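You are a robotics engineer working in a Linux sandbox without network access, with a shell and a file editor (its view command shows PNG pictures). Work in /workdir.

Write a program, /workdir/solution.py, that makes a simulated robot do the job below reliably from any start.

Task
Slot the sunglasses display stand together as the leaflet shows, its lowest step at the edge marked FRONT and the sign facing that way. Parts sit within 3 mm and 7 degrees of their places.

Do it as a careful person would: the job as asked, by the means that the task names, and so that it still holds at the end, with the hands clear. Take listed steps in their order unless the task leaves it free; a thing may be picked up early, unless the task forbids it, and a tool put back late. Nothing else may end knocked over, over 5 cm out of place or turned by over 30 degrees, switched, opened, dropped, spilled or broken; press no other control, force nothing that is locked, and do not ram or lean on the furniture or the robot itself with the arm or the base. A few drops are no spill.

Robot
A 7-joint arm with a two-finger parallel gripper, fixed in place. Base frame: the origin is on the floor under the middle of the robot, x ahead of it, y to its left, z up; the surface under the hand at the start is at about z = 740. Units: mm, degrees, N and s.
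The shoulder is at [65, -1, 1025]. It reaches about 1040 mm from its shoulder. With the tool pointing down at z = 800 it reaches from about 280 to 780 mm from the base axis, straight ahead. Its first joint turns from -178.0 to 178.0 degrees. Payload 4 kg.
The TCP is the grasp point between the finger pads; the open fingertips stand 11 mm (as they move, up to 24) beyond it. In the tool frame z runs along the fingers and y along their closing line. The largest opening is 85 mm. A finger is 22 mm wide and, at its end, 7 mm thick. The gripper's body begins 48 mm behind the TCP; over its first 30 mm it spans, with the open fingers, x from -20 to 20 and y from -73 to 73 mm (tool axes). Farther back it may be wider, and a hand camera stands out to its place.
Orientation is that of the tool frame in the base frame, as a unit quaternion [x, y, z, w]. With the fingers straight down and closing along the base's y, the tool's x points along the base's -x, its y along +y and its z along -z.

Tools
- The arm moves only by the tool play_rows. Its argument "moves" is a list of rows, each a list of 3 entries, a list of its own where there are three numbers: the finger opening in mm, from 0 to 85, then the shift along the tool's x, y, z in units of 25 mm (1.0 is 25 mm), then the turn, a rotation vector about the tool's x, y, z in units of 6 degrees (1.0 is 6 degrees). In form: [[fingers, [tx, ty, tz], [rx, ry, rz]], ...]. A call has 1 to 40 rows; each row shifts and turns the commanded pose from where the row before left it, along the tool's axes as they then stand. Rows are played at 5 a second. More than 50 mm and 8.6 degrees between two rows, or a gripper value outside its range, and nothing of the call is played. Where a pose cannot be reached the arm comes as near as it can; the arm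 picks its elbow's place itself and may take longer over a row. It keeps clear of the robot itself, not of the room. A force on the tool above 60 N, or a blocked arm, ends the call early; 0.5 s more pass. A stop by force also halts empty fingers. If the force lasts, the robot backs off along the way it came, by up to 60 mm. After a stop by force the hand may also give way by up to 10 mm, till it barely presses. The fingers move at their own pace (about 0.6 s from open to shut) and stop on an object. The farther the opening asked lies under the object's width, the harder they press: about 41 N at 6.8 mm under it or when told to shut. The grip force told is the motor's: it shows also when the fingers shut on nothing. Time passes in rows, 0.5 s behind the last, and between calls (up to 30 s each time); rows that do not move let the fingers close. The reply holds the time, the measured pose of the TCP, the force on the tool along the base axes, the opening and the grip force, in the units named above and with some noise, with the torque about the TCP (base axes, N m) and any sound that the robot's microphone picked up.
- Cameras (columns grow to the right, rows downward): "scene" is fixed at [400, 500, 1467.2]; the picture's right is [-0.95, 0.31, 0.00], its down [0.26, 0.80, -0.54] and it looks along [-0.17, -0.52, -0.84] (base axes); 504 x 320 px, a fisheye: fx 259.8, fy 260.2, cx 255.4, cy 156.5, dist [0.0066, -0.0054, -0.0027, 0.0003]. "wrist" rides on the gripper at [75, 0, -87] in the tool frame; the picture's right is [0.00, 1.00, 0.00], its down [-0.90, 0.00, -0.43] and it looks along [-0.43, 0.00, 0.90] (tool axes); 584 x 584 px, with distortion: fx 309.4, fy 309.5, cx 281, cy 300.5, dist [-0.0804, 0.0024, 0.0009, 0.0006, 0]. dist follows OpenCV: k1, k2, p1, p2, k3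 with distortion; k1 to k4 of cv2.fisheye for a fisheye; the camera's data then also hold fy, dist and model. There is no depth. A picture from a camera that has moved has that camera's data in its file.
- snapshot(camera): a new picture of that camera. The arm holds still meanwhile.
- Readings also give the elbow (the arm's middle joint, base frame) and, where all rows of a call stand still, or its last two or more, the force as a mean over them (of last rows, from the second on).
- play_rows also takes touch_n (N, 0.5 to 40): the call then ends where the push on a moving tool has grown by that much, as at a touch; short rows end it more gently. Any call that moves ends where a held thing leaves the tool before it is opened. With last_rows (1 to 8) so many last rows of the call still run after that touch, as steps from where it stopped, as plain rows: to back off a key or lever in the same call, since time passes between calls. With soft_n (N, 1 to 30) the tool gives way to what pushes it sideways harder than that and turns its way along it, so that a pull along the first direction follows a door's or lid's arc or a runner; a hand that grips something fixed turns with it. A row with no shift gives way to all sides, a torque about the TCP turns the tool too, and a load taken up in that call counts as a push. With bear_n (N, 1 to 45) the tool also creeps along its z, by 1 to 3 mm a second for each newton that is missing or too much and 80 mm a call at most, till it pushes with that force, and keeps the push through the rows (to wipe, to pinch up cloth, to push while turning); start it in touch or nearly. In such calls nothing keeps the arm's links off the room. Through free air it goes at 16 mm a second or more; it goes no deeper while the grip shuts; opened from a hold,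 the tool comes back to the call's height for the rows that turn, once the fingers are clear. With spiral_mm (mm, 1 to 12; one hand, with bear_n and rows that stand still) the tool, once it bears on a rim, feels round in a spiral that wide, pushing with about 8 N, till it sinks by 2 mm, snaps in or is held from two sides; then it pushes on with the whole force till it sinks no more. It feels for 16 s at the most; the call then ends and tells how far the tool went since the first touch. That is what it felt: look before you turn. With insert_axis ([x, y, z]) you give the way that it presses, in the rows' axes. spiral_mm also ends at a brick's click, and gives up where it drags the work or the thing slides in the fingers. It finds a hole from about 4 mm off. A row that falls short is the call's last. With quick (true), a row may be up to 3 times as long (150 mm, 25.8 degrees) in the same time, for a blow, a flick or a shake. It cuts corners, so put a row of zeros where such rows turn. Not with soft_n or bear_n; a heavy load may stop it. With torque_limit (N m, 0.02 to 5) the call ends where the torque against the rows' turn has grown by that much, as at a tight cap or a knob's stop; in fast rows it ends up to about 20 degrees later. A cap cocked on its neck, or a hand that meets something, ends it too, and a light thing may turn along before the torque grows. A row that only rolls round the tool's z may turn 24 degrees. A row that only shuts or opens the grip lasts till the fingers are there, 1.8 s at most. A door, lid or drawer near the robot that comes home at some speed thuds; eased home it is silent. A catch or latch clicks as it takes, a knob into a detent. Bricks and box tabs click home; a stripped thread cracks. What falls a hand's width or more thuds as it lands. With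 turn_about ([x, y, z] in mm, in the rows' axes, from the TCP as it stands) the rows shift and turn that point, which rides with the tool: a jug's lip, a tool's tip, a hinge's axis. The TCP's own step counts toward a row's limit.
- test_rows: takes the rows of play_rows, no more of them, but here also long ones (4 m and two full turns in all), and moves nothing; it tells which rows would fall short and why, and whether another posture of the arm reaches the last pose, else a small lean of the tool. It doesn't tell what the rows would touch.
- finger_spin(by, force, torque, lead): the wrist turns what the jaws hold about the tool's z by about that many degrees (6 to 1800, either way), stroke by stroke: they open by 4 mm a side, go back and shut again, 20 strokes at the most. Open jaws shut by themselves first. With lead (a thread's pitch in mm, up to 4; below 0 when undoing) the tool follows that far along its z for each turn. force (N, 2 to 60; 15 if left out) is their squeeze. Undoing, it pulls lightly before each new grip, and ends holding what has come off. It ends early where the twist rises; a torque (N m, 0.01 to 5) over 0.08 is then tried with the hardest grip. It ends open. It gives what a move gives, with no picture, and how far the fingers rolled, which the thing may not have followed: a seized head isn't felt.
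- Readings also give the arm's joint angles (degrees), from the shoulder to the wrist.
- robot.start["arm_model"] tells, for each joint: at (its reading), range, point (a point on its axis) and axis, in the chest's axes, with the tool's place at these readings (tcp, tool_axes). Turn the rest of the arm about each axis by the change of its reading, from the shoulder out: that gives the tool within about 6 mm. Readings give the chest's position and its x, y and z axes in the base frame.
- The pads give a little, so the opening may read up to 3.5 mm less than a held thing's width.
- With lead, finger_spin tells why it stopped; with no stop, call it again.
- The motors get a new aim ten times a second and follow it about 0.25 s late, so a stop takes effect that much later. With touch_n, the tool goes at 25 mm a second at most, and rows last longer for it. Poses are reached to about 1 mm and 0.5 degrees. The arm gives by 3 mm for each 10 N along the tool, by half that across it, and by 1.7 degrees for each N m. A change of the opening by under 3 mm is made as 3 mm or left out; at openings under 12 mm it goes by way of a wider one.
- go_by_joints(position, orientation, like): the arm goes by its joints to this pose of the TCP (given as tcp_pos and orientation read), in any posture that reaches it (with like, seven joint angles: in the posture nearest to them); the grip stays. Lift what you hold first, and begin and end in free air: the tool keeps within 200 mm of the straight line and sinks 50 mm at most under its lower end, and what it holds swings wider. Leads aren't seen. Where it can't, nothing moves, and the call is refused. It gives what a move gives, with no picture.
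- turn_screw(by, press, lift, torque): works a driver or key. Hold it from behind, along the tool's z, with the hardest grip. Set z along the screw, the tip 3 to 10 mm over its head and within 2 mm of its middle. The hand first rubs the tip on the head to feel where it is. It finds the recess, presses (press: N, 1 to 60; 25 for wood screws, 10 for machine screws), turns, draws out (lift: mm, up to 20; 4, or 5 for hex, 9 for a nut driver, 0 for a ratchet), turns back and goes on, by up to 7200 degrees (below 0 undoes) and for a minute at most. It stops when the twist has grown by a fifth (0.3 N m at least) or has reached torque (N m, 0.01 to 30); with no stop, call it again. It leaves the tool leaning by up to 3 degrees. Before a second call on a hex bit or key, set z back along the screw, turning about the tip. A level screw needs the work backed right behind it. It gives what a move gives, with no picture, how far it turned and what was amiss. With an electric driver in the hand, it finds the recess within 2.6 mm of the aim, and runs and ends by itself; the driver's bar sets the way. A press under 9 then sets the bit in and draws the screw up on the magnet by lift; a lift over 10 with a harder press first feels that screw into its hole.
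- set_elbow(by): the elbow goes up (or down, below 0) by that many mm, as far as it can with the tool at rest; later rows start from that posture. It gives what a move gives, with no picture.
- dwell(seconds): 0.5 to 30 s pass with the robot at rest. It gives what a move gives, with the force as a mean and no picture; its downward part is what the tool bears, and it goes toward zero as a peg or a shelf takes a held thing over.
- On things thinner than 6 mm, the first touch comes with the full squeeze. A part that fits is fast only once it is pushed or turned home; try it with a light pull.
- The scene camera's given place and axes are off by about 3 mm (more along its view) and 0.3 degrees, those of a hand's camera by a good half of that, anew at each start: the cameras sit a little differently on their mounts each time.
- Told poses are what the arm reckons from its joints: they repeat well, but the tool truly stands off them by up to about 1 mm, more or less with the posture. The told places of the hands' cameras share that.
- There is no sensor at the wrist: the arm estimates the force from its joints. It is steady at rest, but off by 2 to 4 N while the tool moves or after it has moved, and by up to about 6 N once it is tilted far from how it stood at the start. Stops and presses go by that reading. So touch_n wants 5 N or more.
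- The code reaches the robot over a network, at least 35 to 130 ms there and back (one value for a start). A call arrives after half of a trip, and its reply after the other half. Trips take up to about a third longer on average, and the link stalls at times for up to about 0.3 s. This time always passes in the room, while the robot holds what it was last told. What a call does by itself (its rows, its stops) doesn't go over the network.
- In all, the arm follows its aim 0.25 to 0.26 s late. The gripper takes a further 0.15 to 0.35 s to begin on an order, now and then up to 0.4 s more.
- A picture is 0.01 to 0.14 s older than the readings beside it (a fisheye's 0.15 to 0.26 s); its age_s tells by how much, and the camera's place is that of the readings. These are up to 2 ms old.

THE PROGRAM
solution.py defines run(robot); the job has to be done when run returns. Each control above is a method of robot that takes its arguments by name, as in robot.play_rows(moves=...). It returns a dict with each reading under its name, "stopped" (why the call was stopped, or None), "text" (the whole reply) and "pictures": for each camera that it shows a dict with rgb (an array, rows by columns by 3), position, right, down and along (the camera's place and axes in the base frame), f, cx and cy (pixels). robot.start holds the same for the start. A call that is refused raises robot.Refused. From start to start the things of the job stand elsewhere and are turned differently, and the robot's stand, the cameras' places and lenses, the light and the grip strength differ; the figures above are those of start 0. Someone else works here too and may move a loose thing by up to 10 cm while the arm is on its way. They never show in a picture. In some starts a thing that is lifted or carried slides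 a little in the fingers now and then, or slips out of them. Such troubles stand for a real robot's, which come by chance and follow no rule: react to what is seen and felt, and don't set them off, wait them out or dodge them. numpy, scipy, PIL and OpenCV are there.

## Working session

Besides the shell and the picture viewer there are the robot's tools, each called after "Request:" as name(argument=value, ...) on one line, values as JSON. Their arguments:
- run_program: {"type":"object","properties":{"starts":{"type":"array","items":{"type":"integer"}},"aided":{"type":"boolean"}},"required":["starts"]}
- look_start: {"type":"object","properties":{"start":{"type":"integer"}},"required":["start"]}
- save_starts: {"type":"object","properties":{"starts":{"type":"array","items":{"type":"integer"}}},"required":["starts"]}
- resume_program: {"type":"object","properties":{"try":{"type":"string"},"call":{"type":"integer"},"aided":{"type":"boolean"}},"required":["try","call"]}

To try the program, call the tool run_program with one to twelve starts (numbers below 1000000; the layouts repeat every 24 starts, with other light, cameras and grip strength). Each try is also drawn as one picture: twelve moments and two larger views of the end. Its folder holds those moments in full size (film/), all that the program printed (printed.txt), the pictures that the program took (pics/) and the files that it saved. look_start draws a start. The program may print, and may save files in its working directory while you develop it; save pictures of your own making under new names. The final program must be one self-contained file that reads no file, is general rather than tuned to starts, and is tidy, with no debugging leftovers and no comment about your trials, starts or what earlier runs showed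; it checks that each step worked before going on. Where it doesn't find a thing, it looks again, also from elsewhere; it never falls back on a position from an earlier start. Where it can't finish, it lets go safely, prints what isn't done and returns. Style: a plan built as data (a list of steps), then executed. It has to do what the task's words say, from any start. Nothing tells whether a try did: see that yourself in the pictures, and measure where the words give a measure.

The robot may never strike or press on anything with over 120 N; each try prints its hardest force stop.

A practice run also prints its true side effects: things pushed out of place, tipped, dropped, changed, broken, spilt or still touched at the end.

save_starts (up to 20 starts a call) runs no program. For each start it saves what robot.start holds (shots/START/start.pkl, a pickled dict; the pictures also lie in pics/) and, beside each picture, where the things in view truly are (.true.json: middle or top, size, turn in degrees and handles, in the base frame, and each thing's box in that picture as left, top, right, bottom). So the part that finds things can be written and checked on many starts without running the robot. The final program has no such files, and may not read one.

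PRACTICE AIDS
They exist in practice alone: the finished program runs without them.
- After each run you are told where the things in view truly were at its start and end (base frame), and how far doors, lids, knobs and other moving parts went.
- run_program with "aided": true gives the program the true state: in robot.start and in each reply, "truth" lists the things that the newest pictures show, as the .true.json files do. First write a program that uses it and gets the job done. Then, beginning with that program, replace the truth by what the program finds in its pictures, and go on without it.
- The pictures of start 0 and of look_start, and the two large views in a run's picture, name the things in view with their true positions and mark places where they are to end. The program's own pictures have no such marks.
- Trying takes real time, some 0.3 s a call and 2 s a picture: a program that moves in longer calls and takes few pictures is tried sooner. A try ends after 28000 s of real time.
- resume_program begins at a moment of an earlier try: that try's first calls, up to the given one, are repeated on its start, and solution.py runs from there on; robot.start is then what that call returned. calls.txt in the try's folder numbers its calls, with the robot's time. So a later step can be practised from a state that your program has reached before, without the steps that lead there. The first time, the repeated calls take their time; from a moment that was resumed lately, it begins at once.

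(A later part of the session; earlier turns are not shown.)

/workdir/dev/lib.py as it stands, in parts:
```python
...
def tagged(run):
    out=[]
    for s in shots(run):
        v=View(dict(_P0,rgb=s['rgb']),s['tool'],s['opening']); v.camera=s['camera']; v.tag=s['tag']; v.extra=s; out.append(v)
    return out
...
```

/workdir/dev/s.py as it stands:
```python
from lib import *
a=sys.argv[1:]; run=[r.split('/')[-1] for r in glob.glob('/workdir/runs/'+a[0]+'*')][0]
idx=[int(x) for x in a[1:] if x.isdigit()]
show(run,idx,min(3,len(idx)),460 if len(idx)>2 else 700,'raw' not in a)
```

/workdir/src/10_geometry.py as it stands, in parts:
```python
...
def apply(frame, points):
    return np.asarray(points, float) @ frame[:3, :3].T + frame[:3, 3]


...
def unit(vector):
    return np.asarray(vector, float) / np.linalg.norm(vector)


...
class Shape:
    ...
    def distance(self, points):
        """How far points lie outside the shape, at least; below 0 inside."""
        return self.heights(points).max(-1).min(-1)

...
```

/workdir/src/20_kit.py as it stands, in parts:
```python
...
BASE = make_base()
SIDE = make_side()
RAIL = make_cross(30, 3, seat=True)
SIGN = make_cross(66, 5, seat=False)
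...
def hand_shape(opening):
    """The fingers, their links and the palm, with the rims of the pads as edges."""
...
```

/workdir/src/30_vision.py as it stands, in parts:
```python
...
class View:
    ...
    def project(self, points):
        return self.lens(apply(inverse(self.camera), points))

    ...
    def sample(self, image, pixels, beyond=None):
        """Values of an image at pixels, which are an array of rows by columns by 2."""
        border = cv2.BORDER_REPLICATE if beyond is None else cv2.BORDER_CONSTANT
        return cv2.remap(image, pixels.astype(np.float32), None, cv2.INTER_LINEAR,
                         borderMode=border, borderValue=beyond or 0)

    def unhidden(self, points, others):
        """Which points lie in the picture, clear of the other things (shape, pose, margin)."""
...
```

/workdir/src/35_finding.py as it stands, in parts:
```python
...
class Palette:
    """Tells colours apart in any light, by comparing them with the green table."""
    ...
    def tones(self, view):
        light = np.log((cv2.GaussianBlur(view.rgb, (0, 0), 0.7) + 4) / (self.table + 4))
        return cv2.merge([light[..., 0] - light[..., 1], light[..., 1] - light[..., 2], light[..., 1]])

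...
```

```bash
cd /workdir; sed -n '/DONE left side/,/no side is in sight/p' runs/013_start5/log.txt | cut -c1-220; grep -n "calib" runs/013_start5/log.txt; ls runs/013_start5
```

```text
  67.1 DONE left side
  67.1   slow carry_out 4.6
  67.1 take side lean [27.97  0.  ] > [28.  0.] w 24 40 tcp in part [ 66.   0. 160.] to [526. 364. 747.]
  68.3   grip 40 -> 40.0 0.1
  74.6   went 2 [328. 615. 964.] q [64. 35. -5. 80.  8. 38. -9.] w 40.0
  74.6 look#10 take<fetch<carry_out
  74.6   fit take SIDE 1 [-2.11 -0.61 -0.01 -0.07 -0.03  0.23] 232 0.9 ok
  78.6   play glide<feel<take 11  z 911.6 aim 912.0 F [1.5, -1.2, 0.8] w 40.0 0.0 []
  79.8   grip 0 -> 24.8 29.0
  81.7   took True
  87.1   q3 -48.6 [293.2, -18.9, 1375.0] follow<travel<carry
  90.5   went 2 [573. 410. 928.] q [ 19.  67. -39.  28.   8.  95.  97.] w 24.8
  90.5 look#11 aim_at<insert<carry_out
  90.5   fit hold [ 0.21 -0.29  0.05  0.17  0.12  0.13] 244 0.8
  90.5   fit hold [ 1.69 -0.23 -1.63 -0.07 -0.04 -0.04] 244 0.85
  90.5   fit hold [ 2.11 -0.19 -2.14 -0.16 -0.08 -0.09] 244 0.86
  90.5   hold [ 1.69 -0.23 -1.63] [-0.07 -0.04 -0.04]
  90.5   fit aim_at BASE 2 [ 2.98 -0.28  0.    0.    0.   -0.36] 512 0.47 BAD
  90.5 TROUBLE aim_at<insert<carry_out<run the stand is not where it was
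  99.6   play glide<move<follow 11 stopped in row 11: the held thing left the tool; the commanded pose is z 1072.0 aim 1072.8 F [0.5, 0.3, 1.9] w 0.0 23.0 ['heard: thud']
  99.6 TROUBLE move<follow<travel<look_at a move was stopped in row 11: the held thing left the tool; the commanded pose is now the measured one
 101.0   grip 40 -> 40.0 0.1
 104.0   went 1 [ 297.  563. 1073.] q [ 56.  41. -10.  44.  -8.  90.  71.] w 40.0
 104.0 look#12 look_at<survey<recover
 108.5   went 1 [ 422.  360. 1073.] q [53. 16. 11. 84. -4. 65.  3.] w 40.0
 108.5 look#13 look_at<survey<recover
 111.3   went 1 [ 582.  147. 1073.] q [ 31.  22.  23.  78. -11.  67.   8.] w 40.0
 111.3 look#14 look_at<survey<recover
 111.3   fit find_base BASE 2 [-0.24 -0.13  0.    0.    0.   -0.04] 1203 0.63 BAD
 111.3   fit find_base BASE 2 [-0.58  0.94  0.    0.    0.    0.03] 1203 0.64 ok
 111.3   fit find_fixtures LEAFLET 1 [0.33 1.04 0.   0.   0.   0.24] 148 0.81 ok
 111.3   fit find_fixtures RAIL_BOARD 1 [ 2.17 -0.79  0.    0.    0.   -0.02] 311 0.97 ok
 111.3   fit find_fixtures SIDE_BOARD 1 [-2.44  0.44  0.    0.    0.    0.91] 308 0.86 ok
 111.3   fit find_plates SIGN 1 [-0.66  0.07  0.    0.02  0.    0.11] 346 0.89 ok
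 111.3   fit find_plates SIDE 1 [-7.69  6.88  0.   -0.16  0.    1.34] 503 0.1 BAD
 111.3   fit find_plates SIDE 1 [10.02 -0.61  0.    0.34  0.   -0.08] 510 0.11 BAD
 111.3   fit find_plates SIDE 1 [ 6.16  2.69  0.   -0.01  0.   -0.33] 515 0.16 BAD
 111.3   fit find_plates SIDE 1 [ 6.95 -1.43  0.    0.3   0.   -1.72] 488 0.14 BAD
 111.3   fit find_plates RAIL 1 [ 0.19  0.11  0.   -0.05  0.   -0.1 ] 316 0.94 ok
 111.3   fit find_plates RAIL 1 [ 0.38 -0.01  0.   -0.12  0.   -0.04] 323 0.8 ok
 111.3   fit find_plates RAIL 1 [ 0.23  0.15  0.    0.    0.   -0.06] 333 0.83 ok
 111.3   survey [('base', [476.0, 413.0], -45), ('wall', [891.0, -3.0], -45), ('leaflet', [677.0, 504.0], -33), ('rail board', [653.0, 194.0], -45), ('side board', [242.0, 594.0], -26)] [('sign', [206.0, 522.0, 785.0]), 
 111.3   slow survey 3.1
 111.3 TROUBLE fetch<carry_out<run<run no side is in sight
22:  26.2 look#4 calibrate<survey<recover
24:  31.2 look#5 calibrate<survey<recover
26:  35.5 look#6 calibrate<survey<recover
27:  35.5   calib [-1.67 -0.47  0.86] [-0.08  0.05 -0.03] [476.63 413.24 740.01] -45.1
calls.txt
film
film.png
log.txt
pics
printed.txt
shots.pkl
solution.py
```

```bash
cd /workdir; python3 dev/s.py 013_start5 9 11 12 13; cp dev/a.png dev/b.png; python3 dev/s.py 013_start5 11 12 raw; sed -n '/calib /,/DONE left/p' runs/013_start5/log.txt | cut -c1-200
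```

```text
  35.5   calib [-1.67 -0.47  0.86] [-0.08  0.05 -0.03] [476.63 413.24 740.01] -45.1
  35.5   survey [('base', [477.0, 413.0], -45), ('wall', [891.0, -3.0], -45), ('leaflet', [679.0, 504.0], -33), ('rail board', [654.0, 193.0], -45), ('side board', [243.0, 594.0], -26)] [('sign', [208
  35.5   slow survey 3.7
  35.5 take side lean [27.98  0.  ] > [28.  0.] w 24 40 tcp in part [ 66.   0. 160.] to [427. 463. 747.]
  37.0   grip 40 -> 40.4 0.0
  41.0   went 1 [291. 544. 965.] q [ 58.  26. -14.  96.  16.  31. -17.] w 40.4
  41.0 look#7 take<fetch<carry_out
  41.0   fit take SIDE 1 [-1.46 -0.45  0.01  0.37  0.02  0.64] 278 0.86 ok
  45.0   play glide<feel<take 11  z 911.6 aim 912.0 F [0.0, -0.6, 0.9] w 40.4 0.0 []
  46.2   grip 0 -> 24.8 28.6
  48.0   took True
  53.0   q3 -46.7 [378.1, 167.9, 1243.0] follow<travel<carry
  54.4   q3 -46.0 [399.0, 146.0, 1227.0] follow<travel<carry
  57.1   went 3 [473. 510. 928.] q [ 26.  60. -40.  45.   6.  80.  86.] w 24.8
  57.1 look#8 aim_at<insert<carry_out
  57.1   fit hold [-0.06  0.09 -0.09 -0.22 -0.29  0.22] 238 0.77
  57.1   fit hold [ 0.56  0.17 -1.24 -0.39 -0.29  0.18] 238 0.78
  57.1   fit hold [ 0.83  0.19 -1.57 -0.45 -0.32  0.16] 238 0.76
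  57.1   hold [-0.06  0.09 -0.09] [-0.22 -0.29  0.22]
  57.1   fit aim_at BASE 1 [ 0.06 -0.25  0.    0.    0.    0.13] 78 1.0 ok
  61.5   play glide<feel<lower 11 stopped in row 11: the force on the tool changed by as much as was ask z 906.1 aim 900.0 F [0.4, 0.0, 3.0] w 24.8 28.2 []
  63.0   play glide<lower<insert 4  z 906.1 aim 901.1 F [-0.2, -0.6, 8.9] w 24.8 28.8 []
  64.0   play glide<lower<insert 2  z 906.1 aim 906.1 F [0.7, 0.3, 3.3] w 24.8 28.9 []
  64.0   lower True above home 0.1
  65.2   grip 40 -> 40.0 0.1
  67.1 look#9 check<carry_out<run
  67.1   fit check BASE 2 [-0.81 -0.34  0.    0.    0.    0.05] 416 0.59 BAD
  67.1   fit check SIDE 1 [-0.92 -0.92  0.2   0.76 -0.27 -1.38] 287 0.59 ok
  67.1 DONE left side
```

View /workdir/dev/b.png

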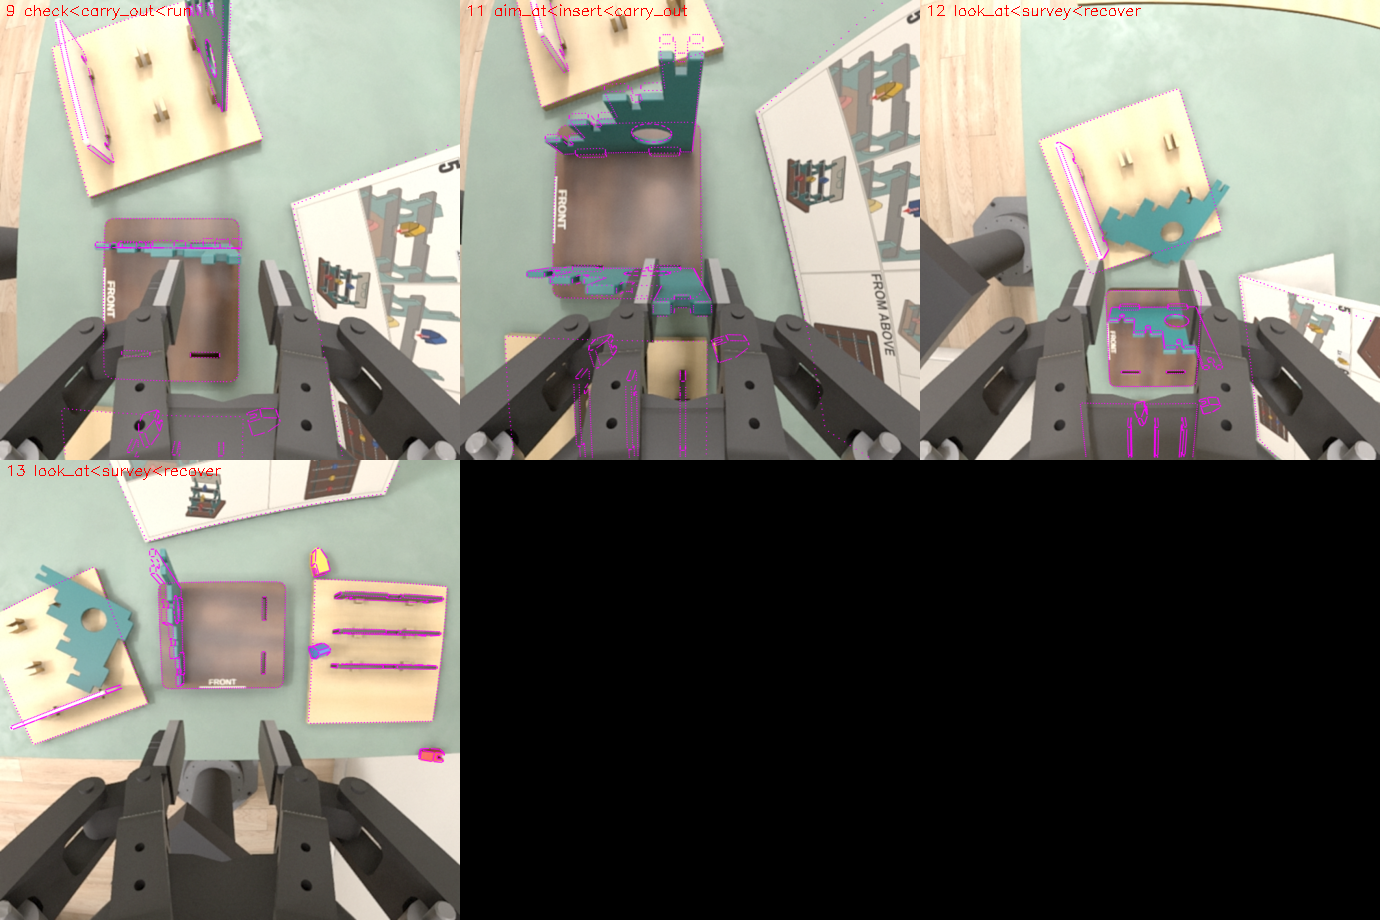

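View /workdir/dev/a.png

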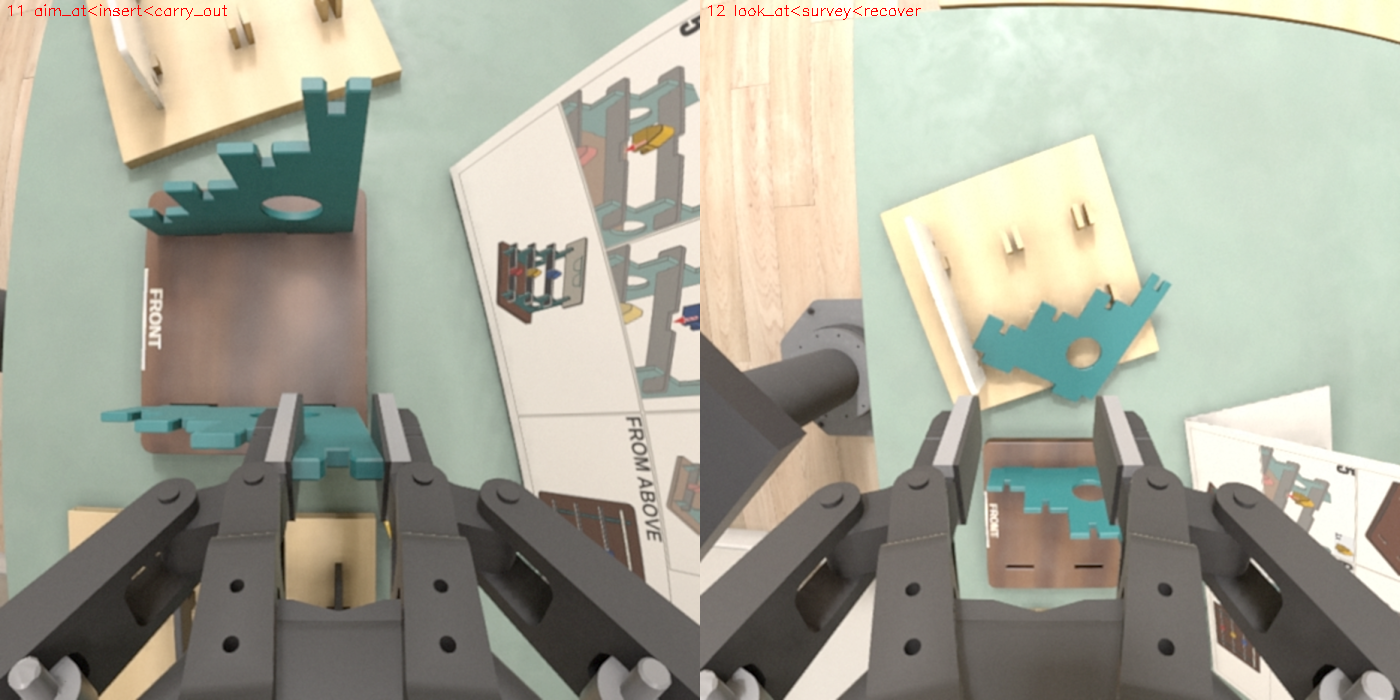

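```bash
cd /workdir; grep -n "find_plates\|TROUBLE\|DONE\|survey \[" runs/013_start12/log.txt | head -32 | cut -c1-150; echo; sed -n '/DONE yellow/,$p' runs/013_start12/log.txt | grep "take \|settle" | grep -v "fit \|look#\|play" | head -14 | cut -c1-170; echo; sed -n '/DONE red/,/TROUBLE path/p' runs/013_start14/log.txt | grep -v "fit settle"| cut -c1-200
```

```text
13:  16.1   fit find_plates SIGN 1 [-7.94  0.74  0.   -0.    0.   -0.23] 236 0.63 ok
14:  16.1   fit find_plates SIDE 1 [-0.74  0.23  0.   -0.95  0.   -1.29] 433 0.79 ok
15:  16.1   fit find_plates SIDE 1 [ 2.51 -0.31  0.   -0.01  0.   -1.36] 439 0.3 BAD
16:  16.1   fit find_plates SIDE 1 [-0.69  0.08  0.   -0.34  0.   -0.82] 479 0.85 ok
17:  16.1   fit find_plates SIDE 1 [ 1.22  3.55  0.   -0.23  0.    0.5 ] 477 0.24 BAD
18:  16.1   fit find_plates RAIL 1 [-0.66  2.49  0.   -0.06  0.    0.05] 324 0.5 BAD
19:  16.1   fit find_plates RAIL 1 [ 0.55 -0.53  0.    0.16  0.    0.22] 414 0.61 ok
20:  16.1   fit find_plates RAIL 1 [-0.01 -0.65  0.    0.09  0.   -0.07] 364 0.54 ok
28:  31.1   survey [('base', [336.0, 484.0], -45), ('wall', [751.0, 69.0], -45), ('leaflet', [505.0, 589.0], -42), ('rail board', [510.0, 238.0], -53)
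54:  60.7 DONE left side
80:  94.3 DONE right side
106: 123.0 DONE lowest rail
130: 158.0 DONE middle rail
131: 158.0 TROUBLE fetch<carry_out<run<run no rail is in sight
142: 171.9   fit find_plates SIGN 1 [-0.53 -0.21  0.   -0.04  0.   -0.09] 243 0.93 ok
143: 171.9   fit find_plates RAIL 1 [0.28 0.22 0.   0.05 0.   0.02] 316 0.92 ok
144: 171.9   survey [('base', [336.0, 484.0], -45), ('wall', [751.0, 69.0], -45), ('leaflet', [505.0, 593.0], -42), ('rail board', [508.0, 241.0], -53
170: 202.0 DONE top rail
259: 286.6 DONE red nose rest
341: 379.7 DONE yellow nose rest
623: 633.7 TROUBLE fetch<carry_out<run<run the blue nose rest could not be got into the right grasp
634: 643.7   fit find_plates SIGN 1 [-0.17 -0.2   0.   -0.04  0.   -0.12] 240 0.94 ok
635: 643.7   survey [('base', [336.0, 484.0], -45), ('wall', [751.0, 69.0], -45), ('leaflet', [505.0, 593.0], -42), ('rail board', [508.0, 240.0], -53
918: 904.9 TROUBLE fetch<carry_out<run<run the blue nose rest could not be got into the right grasp
929: 915.1   fit find_plates SIGN 1 [-0.05 -0.29  0.    0.    0.   -0.11] 242 0.94 ok
930: 915.1   survey [('base', [335.0, 484.0], -45), ('wall', [751.0, 69.0], -45), ('leaflet', [505.0, 594.0], -42), ('rail board', [508.0, 241.0], -53
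1212:1178.3 TROUBLE fetch<carry_out<run<run the blue nose rest could not be got into the right grasp
1223:1188.4   fit find_plates SIGN 1 [-0.07 -0.19  0.   -0.08  0.   -0.25] 242 0.96 ok
1224:1188.4   survey [('base', [335.0, 483.0], -45), ('wall', [751.0, 69.0], -45), ('leaflet', [505.0, 593.0], -42), ('rail board', [508.0, 240.0], -5
1507:1452.5 TROUBLE fetch<carry_out<run<run the blue nose rest could not be got into the right grasp
1518:1462.8   fit find_plates SIGN 1 [ 0.17 -0.37  0.   -0.11  0.   -0.31] 241 0.95 ok
1519:1462.8   survey [('base', [335.0, 484.0], -45), ('wall', [751.0, 69.0], -45), ('leaflet', [505.0, 594.0], -42), ('rail board', [508.0, 240.0], -5

 385.1   settle blue nose rest True [451.6 415.7 752.3] up [-1.    0.01 -0.04]
 385.1 take blue nose rest lean [-7.98  0.79] > [-10.  -0.] w 20 29 tcp in part [-21.17   0.    13.27] to [ 92. 447. 751.]
 422.4   settle blue nose rest True [116.3 447.6 750.5] up [-0.95 -0.   -0.33]
 422.4 take blue nose rest lean [5.97 0.06] > [ 6. -0.] w 20 29 tcp in part [-19.49  -0.     7.91] to [ 93. 447. 757.]
 447.3   settle blue nose rest True [112.6 447.4 750.4] up [-0.95  0.   -0.32]
 447.3 take blue nose rest lean [ 6.06 -0.1 ] > [ 6. -0.] w 20 29 tcp in part [-19.49  -0.     7.91] to [ 93. 447. 757.]
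 470.9   settle blue nose rest True [113.1 446.9 750.2] up [-0.95  0.   -0.32]
 470.9 take blue nose rest lean [ 6.12 -0.08] > [ 6. -0.] w 20 29 tcp in part [-19.49  -0.     7.91] to [ 93. 447. 757.]
 494.9   settle blue nose rest True [112.2 446.9 750.4] up [-0.95  0.   -0.32]
 494.9 take blue nose rest lean [ 6.07 -0.06] > [ 6. -0.] w 20 29 tcp in part [-19.49  -0.     7.91] to [ 93. 447. 757.]
 518.6   settle blue nose rest True [111.9 447.  750.5] up [-0.95  0.   -0.33]
 518.6 take blue nose rest lean [ 5.96 -0.1 ] > [ 6. -0.] w 20 29 tcp in part [-19.49  -0.     7.91] to [ 93. 447. 757.]
 542.5   settle blue nose rest True [111.6 447.9 750.5] up [-0.95  0.   -0.33]
 542.5 take blue nose rest lean [ 5.93 -0.06] > [ 6. -0.] w 20 29 tcp in part [-19.49  -0.     7.91] to [ 93. 447. 757.]

 241.6 DONE red nose rest
 247.8   went 2 [638. 344. 828.] q [ 20.  53. -15.  68.   6.  47.  29.] w 30.3
 247.8 look#28 look_at<inspect<study
 249.4   went 1 [726. 291. 836.] q [ 14.  62. -16.  48.   5.  60.  38.] w 30.3
 249.4 look#29 look_at<inspect<study
 249.4   settle yellow nose rest True [718.  376.7 751.3] up [-0.97  0.   -0.24]
 249.4 take yellow nose rest lean [21.22 -0.18] > [16. -0.] w 20 29 tcp in part [-19.66  -0.     3.23] to [385. 237. 757.]
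 252.3   grip 29 -> 30.3 0.0
 254.9   went 1 [688. 362. 830.] q [31. 54.  0. 66.  3. 39. -8.] w 30.3
 254.9 look#30 take<fetch<carry_out
 254.9   fit take REST 1 [-0.18 -0.18  0.01  0.01 -0.    0.2 ] 91 0.97 ok
 259.4   play glide<feel<take 11  z 774.3 aim 774.4 F [-1.2, 0.8, 0.3] w 30.3 0.0 []
 260.8   grip 0 -> 20.1 34.3
 264.1 TROUBLE move<take<fetch<carry_out the hand did not get to its place
 272.9   went 2 [ 173.  572. 1072.] q [ 68.  28. -19.  68.  11.  70.  -8.] w 20.1
 272.9 look#31 look_at<survey<recover
 275.8   went 1 [ 393.  390. 1072.] q [ 42.  17. -10.  83.   4.  65.  -3.] w 20.1
 275.8 look#32 look_at<survey<recover
 278.5   went 1 [ 549.  177. 1072.] q [23. 18.  4. 82. -2. 65.  2.] w 20.1
 278.5 look#33 look_at<survey<recover
 278.5   fit find_base BASE 7 [-0.02  0.08  0.    0.    0.   -0.15] 3543 0.85 ok
 278.5   fit find_fixtures LEAFLET 1 [ 0.99  1.56  0.    0.    0.   -0.31] 174 0.81 ok
 278.5   fit find_fixtures RAIL_BOARD 1 [ 1.21 -0.09  0.    0.    0.   -0.28] 317 0.94 ok
 278.5   fit find_fixtures SIDE_BOARD 1 [-2.3   1.39  0.    0.    0.    0.82] 241 0.99 ok
 278.5   fit find_plates SIGN 1 [-0.67 -0.32  0.   -0.15  0.   -0.05] 235 0.94 ok
 278.5   survey [('base', [442.0, 449.0], -45), ('wall', [857.0, 35.0], -45), ('leaflet', [622.0, 537.0], -51), ('rail board', [629.0, 223.0], -45), ('side board', [147.0, 690.0], -29)] [('sign', [107
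 278.5 TROUBLE path<travel<carry<aim_at there is no clear way for the hand
```

```bash
cd /workdir; sed -n '/DONE lowest/,/DONE middle/p' runs/013_start7/log.txt | grep -v "fit find\|look#"| cut -c1-200; echo;  sed -n '/DONE left/,/DONE right/p' runs/013_start8/log.txt | cut -c1-200
```

```text
 123.7 DONE lowest rail
 123.7 take rail lean [-0.  -0.1] > [0. 0.] w 6 18 tcp in part [-0. -0. 28.] to [398. 333. 809.]
 125.1   grip 18 -> 18.1 0.2
 129.0   went 2 [626. 145. 841.] q [ 23.  48.  17.  72. -14.  62. 126.] w 18.1
 129.0   fit take RAIL 1 [0.99 2.56 0.02 0.   0.   0.  ] 153 0.95 ok
 132.6   play glide<feel<take 11  z 780.4 aim 780.0 F [2.0, -0.2, 0.8] w 18.1 0.1 []
 133.8   grip 0 -> 5.9 20.9
 135.5   took True
 137.2   play glide<move<follow 5 stopped in row 5: the held thing left the tool; the commanded pose is  z 912.8 aim 912.2 F [2.0, -1.0, 0.1] w 0.0 17.8 []
 137.2 TROUBLE move<follow<travel<carry a move was stopped in row 5: the held thing left the tool; the commanded pose is now the measured one
 138.3   grip 18 -> 18.1 0.1
 145.0   went 1 [ 188.  468. 1073.] q [ 72.  16.   6.  85. -12.  69.  47.] w 18.1
 148.5   went 1 [ 349.  286. 1073.] q [ 62.   2.  19. 101.  -1.  62.   2.] w 18.1
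 151.3   went 1 [ 507.   83. 1073.] q [43. 10. 39. 95. -9. 63.  8.] w 18.1
 151.3   survey [('base', [405.0, 342.0], -45), ('wall', [816.0, -74.0], -45), ('leaflet', [477.0, 554.0], -42), ('rail board', [598.0, 123.0], -50), ('side board', [199.0, 561.0], -55)] [('sign', [13
 151.3 take rail lean [-0.    0.13] > [0. 0.] w 6 18 tcp in part [-0. -0. 28.] to [397. 334. 809.]
 154.7   grip 18 -> 18.1 0.1
 160.2   went 1 [589. 115. 840.] q [ 17.  43.   9.  83.  -7.  54. 124.] w 18.1
 160.2   fit take RAIL 1 [ 1.38  0.43  0.03  0.73 -0.02 -0.2 ] 172 0.85 ok
 163.8   play glide<feel<take 11  z 779.5 aim 780.0 F [0.5, 0.5, 2.3] w 18.1 0.0 []
 164.9   grip 0 -> 5.9 20.8
 166.7   took True
 170.9   went 2 [396. 335. 876.] q [49. 32.  7. 96. -5. 52. 95.] w 5.9
 170.9   fit hold [-0.03 -0.13 -0.01 -0.15  0.18  0.31] 61 0.84
 170.9   fit hold [-0.94 -0.14  0.37 -0.15  0.46  0.31] 61 0.88
 170.9   fit hold [-1.09 -0.15  1.29 -0.19  1.64  0.34] 61 0.85
 170.9   hold [-0.94 -0.14  0.37] [-0.15  0.46  0.31]
 170.9   fit aim_at BASE 4 [ 0.73 -0.12  0.    0.    0.    0.04] 580 0.88 ok
 170.9   fit aim_at SIDE 1 [ 0.07 -0.02  0.    0.    0.    0.  ] 276 0.88 ok
 170.9   fit aim_at SIDE 1 [-0.1  -0.24  0.    0.    0.    0.  ] 29 1.0 ok
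 176.8   play glide<feel<lower 20  z 832.9 aim 830.7 F [0.6, -1.0, 5.3] w 5.9 20.1 []
 178.1   play glide<lower<insert 4  z 828.2 aim 825.7 F [0.1, 0.1, 4.6] w 5.9 20.6 []
 178.9   play glide<lower<insert 1  z 828.6 aim 828.2 F [0.7, 1.0, 0.9] w 5.9 20.0 []
 179.8   play glide<feel<lower 2  z 831.4 aim 830.7 F [1.7, 0.6, 1.2] w 5.9 20.6 []
 181.2   play glide<lower<insert 4  z 828.3 aim 825.7 F [1.2, -0.5, 4.9] w 5.9 20.4 []
 181.9   play glide<lower<insert 1  z 828.8 aim 828.3 F [0.7, -0.3, 1.8] w 5.9 20.7 []
 182.9   play glide<feel<lower 2  z 831.7 aim 830.7 F [0.2, -0.8, 1.2] w 5.9 20.2 []
 184.2   play glide<lower<insert 4  z 828.2 aim 825.7 F [0.7, -0.3, 3.8] w 5.9 20.1 []
 184.9   play glide<lower<insert 1  z 828.7 aim 828.2 F [0.8, -0.7, 1.4] w 5.9 20.6 []
 185.9   play glide<feel<lower 2  z 832.2 aim 830.7 F [0.3, -1.9, 2.3] w 5.9 19.8 []
 187.2   play glide<lower<insert 4  z 828.3 aim 825.7 F [0.2, -1.4, 3.3] w 5.9 20.5 []
 188.0   play glide<lower<insert 1  z 830.3 aim 828.3 F [1.0, 1.0, 0.8] w 5.9 20.2 []
 188.9   play glide<feel<lower 2  z 832.5 aim 830.7 F [1.0, 0.2, 0.5] w 5.9 20.5 []
 190.3   play glide<lower<insert 4  z 828.1 aim 825.7 F [1.5, -1.2, 2.6] w 5.9 20.1 []
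 191.0   play glide<lower<insert 1  z 830.2 aim 828.1 F [1.4, -0.8, -1.4] w 5.9 20.2 []
 191.0   lower True above home -6.5
 192.2   grip 18 -> 18.1 0.0
 194.7   fit check BASE 5 [0.22 0.26 0.   0.   0.   0.07] 771 0.83 ok
 194.7   fit check RAIL 1 [-0.31 -0.12  0.42  0.59  0.14 -0.05] 202 0.59 ok
 194.7 DONE middle rail

  67.5 DONE left side
  67.5   slow carry_out 4.7
  67.5 take side lean [27.94  0.  ] > [28.  0.] w 24 40 tcp in part [ 66.   0. 160.] to [526. 363. 747.]
  68.6   grip 40 -> 40.0 0.1
  69.7   q3 -54.1 [397.0, 148.1, 1227.8] follow<travel<take
  76.6   q3 48.3 [12.1, 274.1, 1340.9] follow<travel<take
  78.5   went 2 [323. 578. 965.] q [ 87.  35.  20.  81.  10.  45. -49.] w 40.0
  78.5 look#10 take<fetch<carry_out
  78.5   fit take SIDE 1 [-0.23 -4.16  0.02 -0.11  0.02 -0.21] 186 0.92 ok
  82.2   play glide<feel<take 11  z 911.5 aim 912.0 F [-0.5, 1.8, 0.3] w 40.0 0.1 []
  83.4   grip 0 -> 24.9 28.8
  85.2   took True
  93.5   went 3 [574. 410. 928.] q [ 19.  66. -37.  30.   5.  93.  98.] w 24.9
  93.5 look#11 aim_at<insert<carry_out
  93.5   fit hold [ 0.09 -0.37  0.02 -0.02  0.01 -0.07] 235 0.9
  93.5   fit hold [ 0.54 -0.35 -0.51 -0.11 -0.04 -0.14] 235 0.91
  93.5   hold [ 0.09 -0.37  0.02] [-0.02  0.01 -0.07]
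  93.5   fit aim_at BASE 2 [ 0.57  0.17  0.    0.    0.   -0.15] 505 0.92 ok
  96.4   play glide<feel<lower 11 stopped in row 5: the force on the tool changed by as much as was aske z 917.6 aim 900.0 F [1.2, 0.5, 1.0] w 24.9 28.8 []
  97.8   play glide<lower<insert 4  z 917.5 aim 912.6 F [0.9, 0.2, 7.9] w 24.9 28.7 []
  98.8   play glide<lower<insert 2  z 917.5 aim 917.5 F [1.0, 0.2, 1.2] w 24.9 28.2 []
  98.8   lower False above home 11.5
 100.9   went 1 [574. 409. 928.] q [ 19.  66. -36.  29.   5.  94.  98.] w 24.9
 100.9 look#12 aim_at<insert<carry_out
 100.9   fit hold [ 0.06  0.21  0.01 -0.    0.01 -0.04] 236 0.86
 100.9   fit hold [ 0.43  0.25 -0.42 -0.07 -0.03 -0.07] 235 0.86
 100.9   fit hold [ 0.56  0.26 -0.59 -0.1  -0.04 -0.09] 235 0.86
 100.9   hold [0.06 0.21 0.01] [-0.    0.01 -0.04]
 100.9   fit aim_at BASE 2 [-0.27 -0.01  0.    0.    0.   -0.02] 499 0.91 ok
 105.0   play glide<feel<lower 11 stopped in row 11: the force on the tool changed by as much as was ask z 905.9 aim 899.9 F [0.8, 2.1, 2.1] w 24.9 28.2 []
 106.4   play glide<lower<insert 4  z 905.8 aim 900.8 F [0.0, 1.3, 8.3] w 24.9 28.8 []
 107.4   play glide<lower<insert 2  z 905.8 aim 905.8 F [0.3, 1.8, 2.3] w 24.9 28.8 []
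 107.4   lower True above home -0.1
 108.6   grip 40 -> 40.0 0.0
 110.4 look#13 check<carry_out<run
 110.4   fit check BASE 3 [-0.09  0.    0.    0.    0.   -0.  ] 805 0.86 ok
 110.4   fit check SIDE 1 [-0.54  0.23  0.53  0.83  0.01  0.74] 286 0.88 ok
 110.4 DONE right side
```

```bash
cd /workdir; grep -n "look#" runs/013_start7/log.txt | sed -n '17,32p' | cut -c1-60 | tr '\n' ';'; python3 dev/s.py 013_start7 17 18 19 24 25 26 raw; python3 - <<'P'
import json,glob
f=glob.glob('/workdir/shots/7/pics/*.true.json')[0]
print(json.dumps(json.load(open(f))['things'][3:6])[:1200])
P
```

```text
112: 129.0 look#16 take<fetch<carry_out;121: 145.0 look#17 look_at<survey<recover;123: 148.5 look#18 look_at<survey<recover;125: 151.3 look#19 look_at<survey<recover;138: 160.2 look#20 take<fetch<carry_out;144: 170.9 look#21 aim_at<insert<carry_out;169: 194.7 look#22 check<carry_out<run;177: 200.4 look#23 take<fetch<carry_out;186: 216.8 look#24 look_at<survey<recover;188: 221.0 look#25 look_at<survey<recover;190: 223.5 look#26 look_at<survey<recover;202: 232.8 look#27 look_at<survey<recover;204: 235.5 look#28 look_at<survey<recover;206: 238.0 look#29 look_at<survey<recover;218: 248.8 look#30 look_at<survey<recover;220: 251.7 look#31 look_at<survey<recover;[{"name": "red nose rest", "centre": [454.0, 195.0, 750.0], "size": [22.0, 20.0, 40.0], "yaw": -119.0, "tilt": 90, "foot_top_z": [740.0, 760.0], "box": [192, 264, 217, 298]}, {"name": "cross rail", "centre": [627.0, 147.0, 767.0], "size": [184.0, 6.0, 30.0], "yaw": -50.0, "tilt": 0, "foot_top_z": [752.0, 782.0], "box": [169, 352, 231, 410]}, {"name": "yellow nose rest", "centre": [529.0, -32.0, 750.0], "size": [22.0, 20.0, 40.0], "yaw": -88.0, "tilt": 90, "foot_top_z": [740.0, 760.0], "box": [49, 312, 75, 344]}]
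```

View /workdir/dev/a.png

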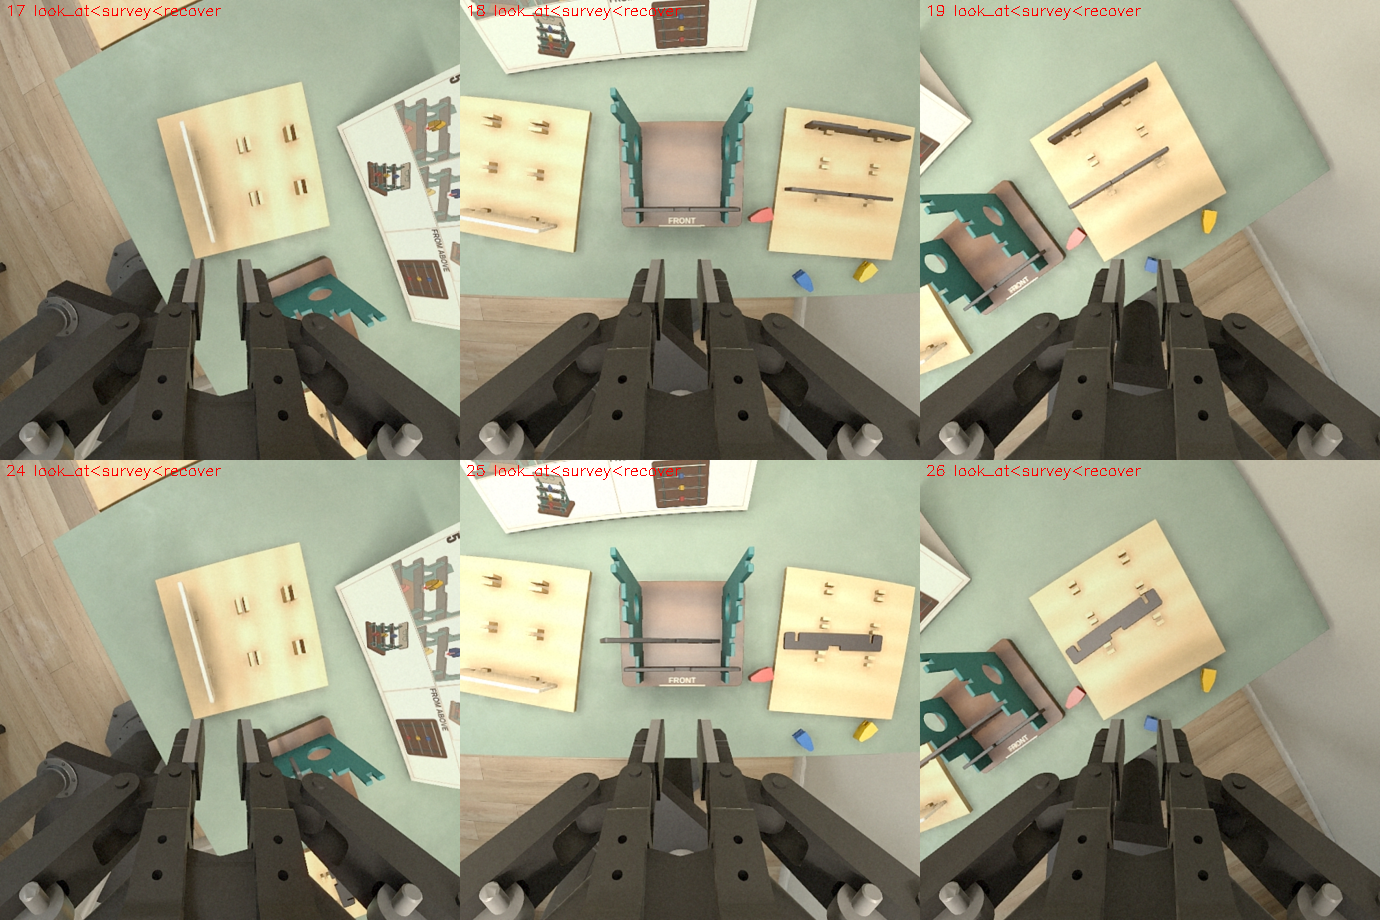

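```bash
cd /workdir; awk '$0 ~ /2(59|6[0-9])\.[0-9]/' runs/013_start14/calls.txt | cut -c1-260 | head; head -3 runs/013_start14/calls.txt | cut -c1-200; python3 dev/s.py 013_start14 29 30 32; ls runs/013_start14/film | head -20
```

```text
159 259.4 s play_rows
160 260.8 s play_rows
161 263.3 s play_rows
162 264.1 s play_rows
163 265.4 s play_rows
164 267.4 s play_rows
165 269.8 s play_rows
1 1.0 s play_rows
2 6.8 s go_by_joints
3 6.9 s snapshot
00_0s.png
01_21s.png
02_46s.png
03_63s.png
04_87s.png
05_105s.png
06_136s.png
07_164s.png
08_207s.png
09_244s.png
10_310s.png
11_352s.png
```

View /workdir/dev/a.png

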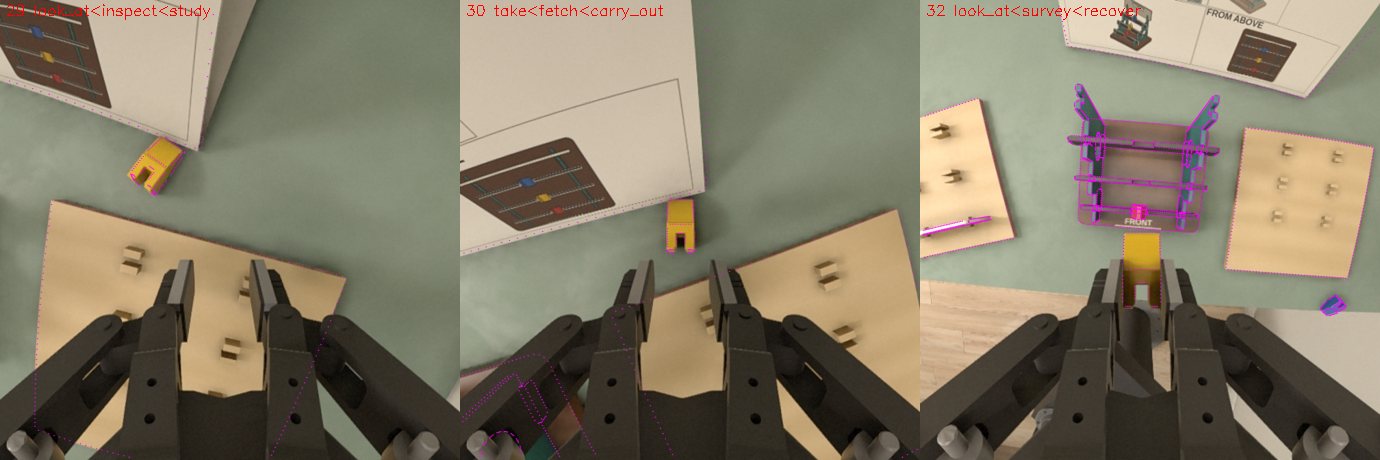

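```bash
cd /workdir; cat > dev/t.py <<'P'
from lib import *
def surf(shape):
    g=np.array(list(itertools.product(*[np.arange(l+1,h,4.) if h-l>8 else [l,h] for l,h in zip(shape.low,shape.high)])))
    if shape in (SIDE,RAIL,SIGN):
        ok=np.all([shape.distance(g*(1,0,1)+d)<0 for d in ((3,0,0),(-3,0,0),(0,0,3),(0,0,-3))],0)
        if shape is SIDE: ok&=np.hypot(g[:,0]-36,g[:,2]-61)>24
        return g[ok]
    top=18 if shape is BASE else 12
    h=shape.high[:2]-14
    return np.array([(x,y,top) for x in np.arange(-h[0],h[0],8) for y in np.arange(-h[1],h[1],8)])
S={n:surf(globals()[n]) for n in ('SIDE','RAIL','SIGN','BASE','RAIL_BOARD','SIDE_BOARD')}
for run in sorted(glob.glob('/workdir/runs/013*'))+['/workdir/runs/012_start22']:
    vs=tagged(run.split('/')[-1])[:45]; pal=Palette(vs[0]); acc={}
    for v in vs[4::2]:
        th=[(globals()[n],p,n) for n,p,k,l in v.extra['things'] if len(globals()[n].points)]
        oth=[(hand_shape(round(v.opening)),v.tool,4)]+([(globals()[v.extra['load'][0]],v.tool@v.extra['load'][1],4)] if v.extra['load'] else [])
        for s,p,n in th:
            if n not in S: continue
            if n in('SIDE','RAIL','SIGN') and abs(unit(v.eye-apply(p,s.middle))@p[:3,1])<.25: continue
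            P=apply(p,S[n]); ok=v.unhidden(P,[(a,b,-.2 if b is p else 3) for a,b,_ in th]+oth)
            if ok.sum(): acc.setdefault(n.split('_')[-1],[]).append(v.sample(pal.tones(v),v.project(P[ok])[None])[0])
    print(run[-7:],pal.table)
    for n,a in sorted(acc.items()):
        print('  ',n.ljust(6),' '.join(str(np.percentile(np.vstack(a)[:,c],(3,15,50,85,97))) for c in range(3)))
P
python3 dev/t.py
```

```text
_start0 [159. 169. 138.]
   BASE   [0.25 0.29 0.35 0.41 0.49] [-0.04 -0.01  0.05  0.13  0.23] [-1.54 -1.1  -0.73 -0.43 -0.29]
   BOARD  [0.07 0.18 0.27 0.28 0.29] [0.09 0.13 0.18 0.2  0.23] [-0.35 -0.03  0.13  0.26  0.39]
   RAIL   [0.12 0.18 0.28 0.34 0.43] [-0.04  0.01  0.07  0.18  0.28] [-2.35 -2.26 -2.05 -1.57 -1.27]
   SIDE   [-0.89 -0.82 -0.67 -0.53 -0.43] [-0.11 -0.09 -0.02  0.02  0.03] [-1.78 -1.45 -1.08 -0.78 -0.57]
   SIGN   [0.16 0.18 0.2  0.21 0.23] [0.02 0.04 0.04 0.05 0.08] [-0.01  0.06  0.23  0.29  0.3 ]
start12 [160. 176. 157.]
   BASE   [0.23 0.26 0.33 0.4  0.49] [-0.05 -0.03  0.02  0.1   0.21] [-1.55 -1.   -0.64 -0.39 -0.2 ]
   BOARD  [0.09 0.15 0.23 0.28 0.29] [0.11 0.13 0.17 0.2  0.22] [-0.48 -0.13  0.04  0.18  0.26]
   RAIL   [0.1  0.15 0.25 0.34 0.37] [-0.06 -0.04  0.04  0.07  0.09] [-2.5  -2.24 -2.09 -1.92 -1.87]
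   SIDE   [-0.77 -0.7  -0.57 -0.23 -0.02] [-0.07 -0.03 -0.01  0.04  0.13] [-1.99 -1.38 -1.07 -0.86 -0.79]
start14 [152. 162. 133.]
   BASE   [0.23 0.27 0.36 0.44 0.5 ] [-0.04 -0.02  0.05  0.15  0.24] [-1.56 -1.18 -0.81 -0.55 -0.4 ]
   BOARD  [0.2  0.26 0.28 0.28 0.29] [0.12 0.14 0.19 0.22 0.24] [-0.29 -0.08  0.07  0.2   0.3 ]
   RAIL   [0.12 0.18 0.32 0.35 0.38] [-0.04  0.01  0.22  0.3   0.39] [-2.43 -2.19 -1.76 -1.54 -1.35]
   SIDE   [-0.95 -0.85 -0.7  -0.55 -0.42] [-0.11 -0.09 -0.01  0.05  0.07] [-1.82 -1.49 -1.13 -0.67 -0.52]
   SIGN   [0.2  0.21 0.21 0.22 0.22] [0.05 0.06 0.07 0.07 0.08] [-0.24 -0.16 -0.01  0.03  0.04]
_start5 [165. 182. 161.]
   BASE   [0.22 0.26 0.31 0.39 0.44] [-0.07 -0.04  0.    0.08  0.15] [-1.11 -0.73 -0.49 -0.32 -0.19]
   BOARD  [-0.53  0.1   0.23  0.27  0.28] [-0.11  0.05  0.16  0.19  0.21] [-0.31 -0.15  0.13  0.32  0.33]
   RAIL   [0.24 0.26 0.29 0.31 0.32] [0.08 0.11 0.2  0.24 0.26] [-1.23 -1.18 -1.11 -0.95 -0.8 ]
   SIDE   [-0.78 -0.76 -0.71 -0.6  -0.44] [-0.11 -0.11 -0.09 -0.03 -0.01] [-1.45 -1.1  -0.47 -0.24 -0.2 ]
   SIGN   [0.14 0.16 0.2  0.2  0.22] [0.02 0.03 0.04 0.05 0.06] [-0.03  0.05  0.21  0.26  0.28]
_start7 [173. 190. 157.]
   BASE   [0.2  0.23 0.3  0.39 0.46] [-0.07 -0.05 -0.    0.1   0.18] [-1.32 -0.83 -0.53 -0.2  -0.08]
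   BOARD  [0.07 0.09 0.17 0.27 0.28] [-0.07  0.09  0.13  0.17  0.2 ] [-0.57 -0.03  0.17  0.26  0.29]
   RAIL   [0.26 0.29 0.36 0.4  0.43] [0.15 0.22 0.29 0.34 0.49] [-1.91 -1.7  -1.37 -1.02 -0.42]
   SIDE   [-0.76 -0.68 -0.59 -0.5  -0.37] [-0.1  -0.07 -0.02  0.03  0.07] [-1.63 -1.39 -1.03 -0.81 -0.73]
   SIGN   [0.23 0.23 0.24 0.25 0.27] [0.11 0.12 0.13 0.15 0.17] [-0.39 -0.24 -0.1  -0.05  0.01]
_start8 [174. 188. 161.]
   BASE   [0.21 0.24 0.32 0.39 0.44] [-0.06 -0.04  0.02  0.1   0.18] [-1.1  -0.84 -0.6  -0.35 -0.2 ]
   BOARD  [0.08 0.1  0.2  0.27 0.29] [0.06 0.12 0.17 0.2  0.22] [-0.18  0.02  0.17  0.27  0.3 ]
   RAIL   [0.22 0.28 0.31 0.34 0.37] [-0.01  0.05  0.2   0.24  0.28] [-1.97 -1.83 -1.49 -1.38 -1.24]
   SIDE   [-0.85 -0.74 -0.64 -0.51 -0.34] [-0.13 -0.11 -0.07  0.    0.04] [-1.59 -1.3  -0.93 -0.65 -0.52]
   SIGN   [0.22 0.23 0.24 0.25 0.28] [0.09 0.11 0.12 0.14 0.18] [-0.36 -0.24 -0.07  0.03  0.09]
start22 [166. 178. 147.]
   BASE   [0.23 0.27 0.34 0.41 0.49] [-0.05 -0.02  0.04  0.12  0.22] [-1.54 -0.97 -0.64 -0.39 -0.19]
   BOARD  [0.07 0.15 0.24 0.28 0.29] [0.09 0.12 0.16 0.2  0.22] [-0.23 -0.01  0.14  0.24  0.35]
   RAIL   [0.12 0.19 0.33 0.37 0.4 ] [-0.05  0.01  0.26  0.32  0.38] [-2.32 -2.09 -1.61 -1.33 -1.17]
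   SIDE   [-0.82 -0.77 -0.65 -0.44 -0.23] [-0.11 -0.1  -0.02  0.05  0.09] [-1.69 -1.35 -0.98 -0.68 -0.45]
```

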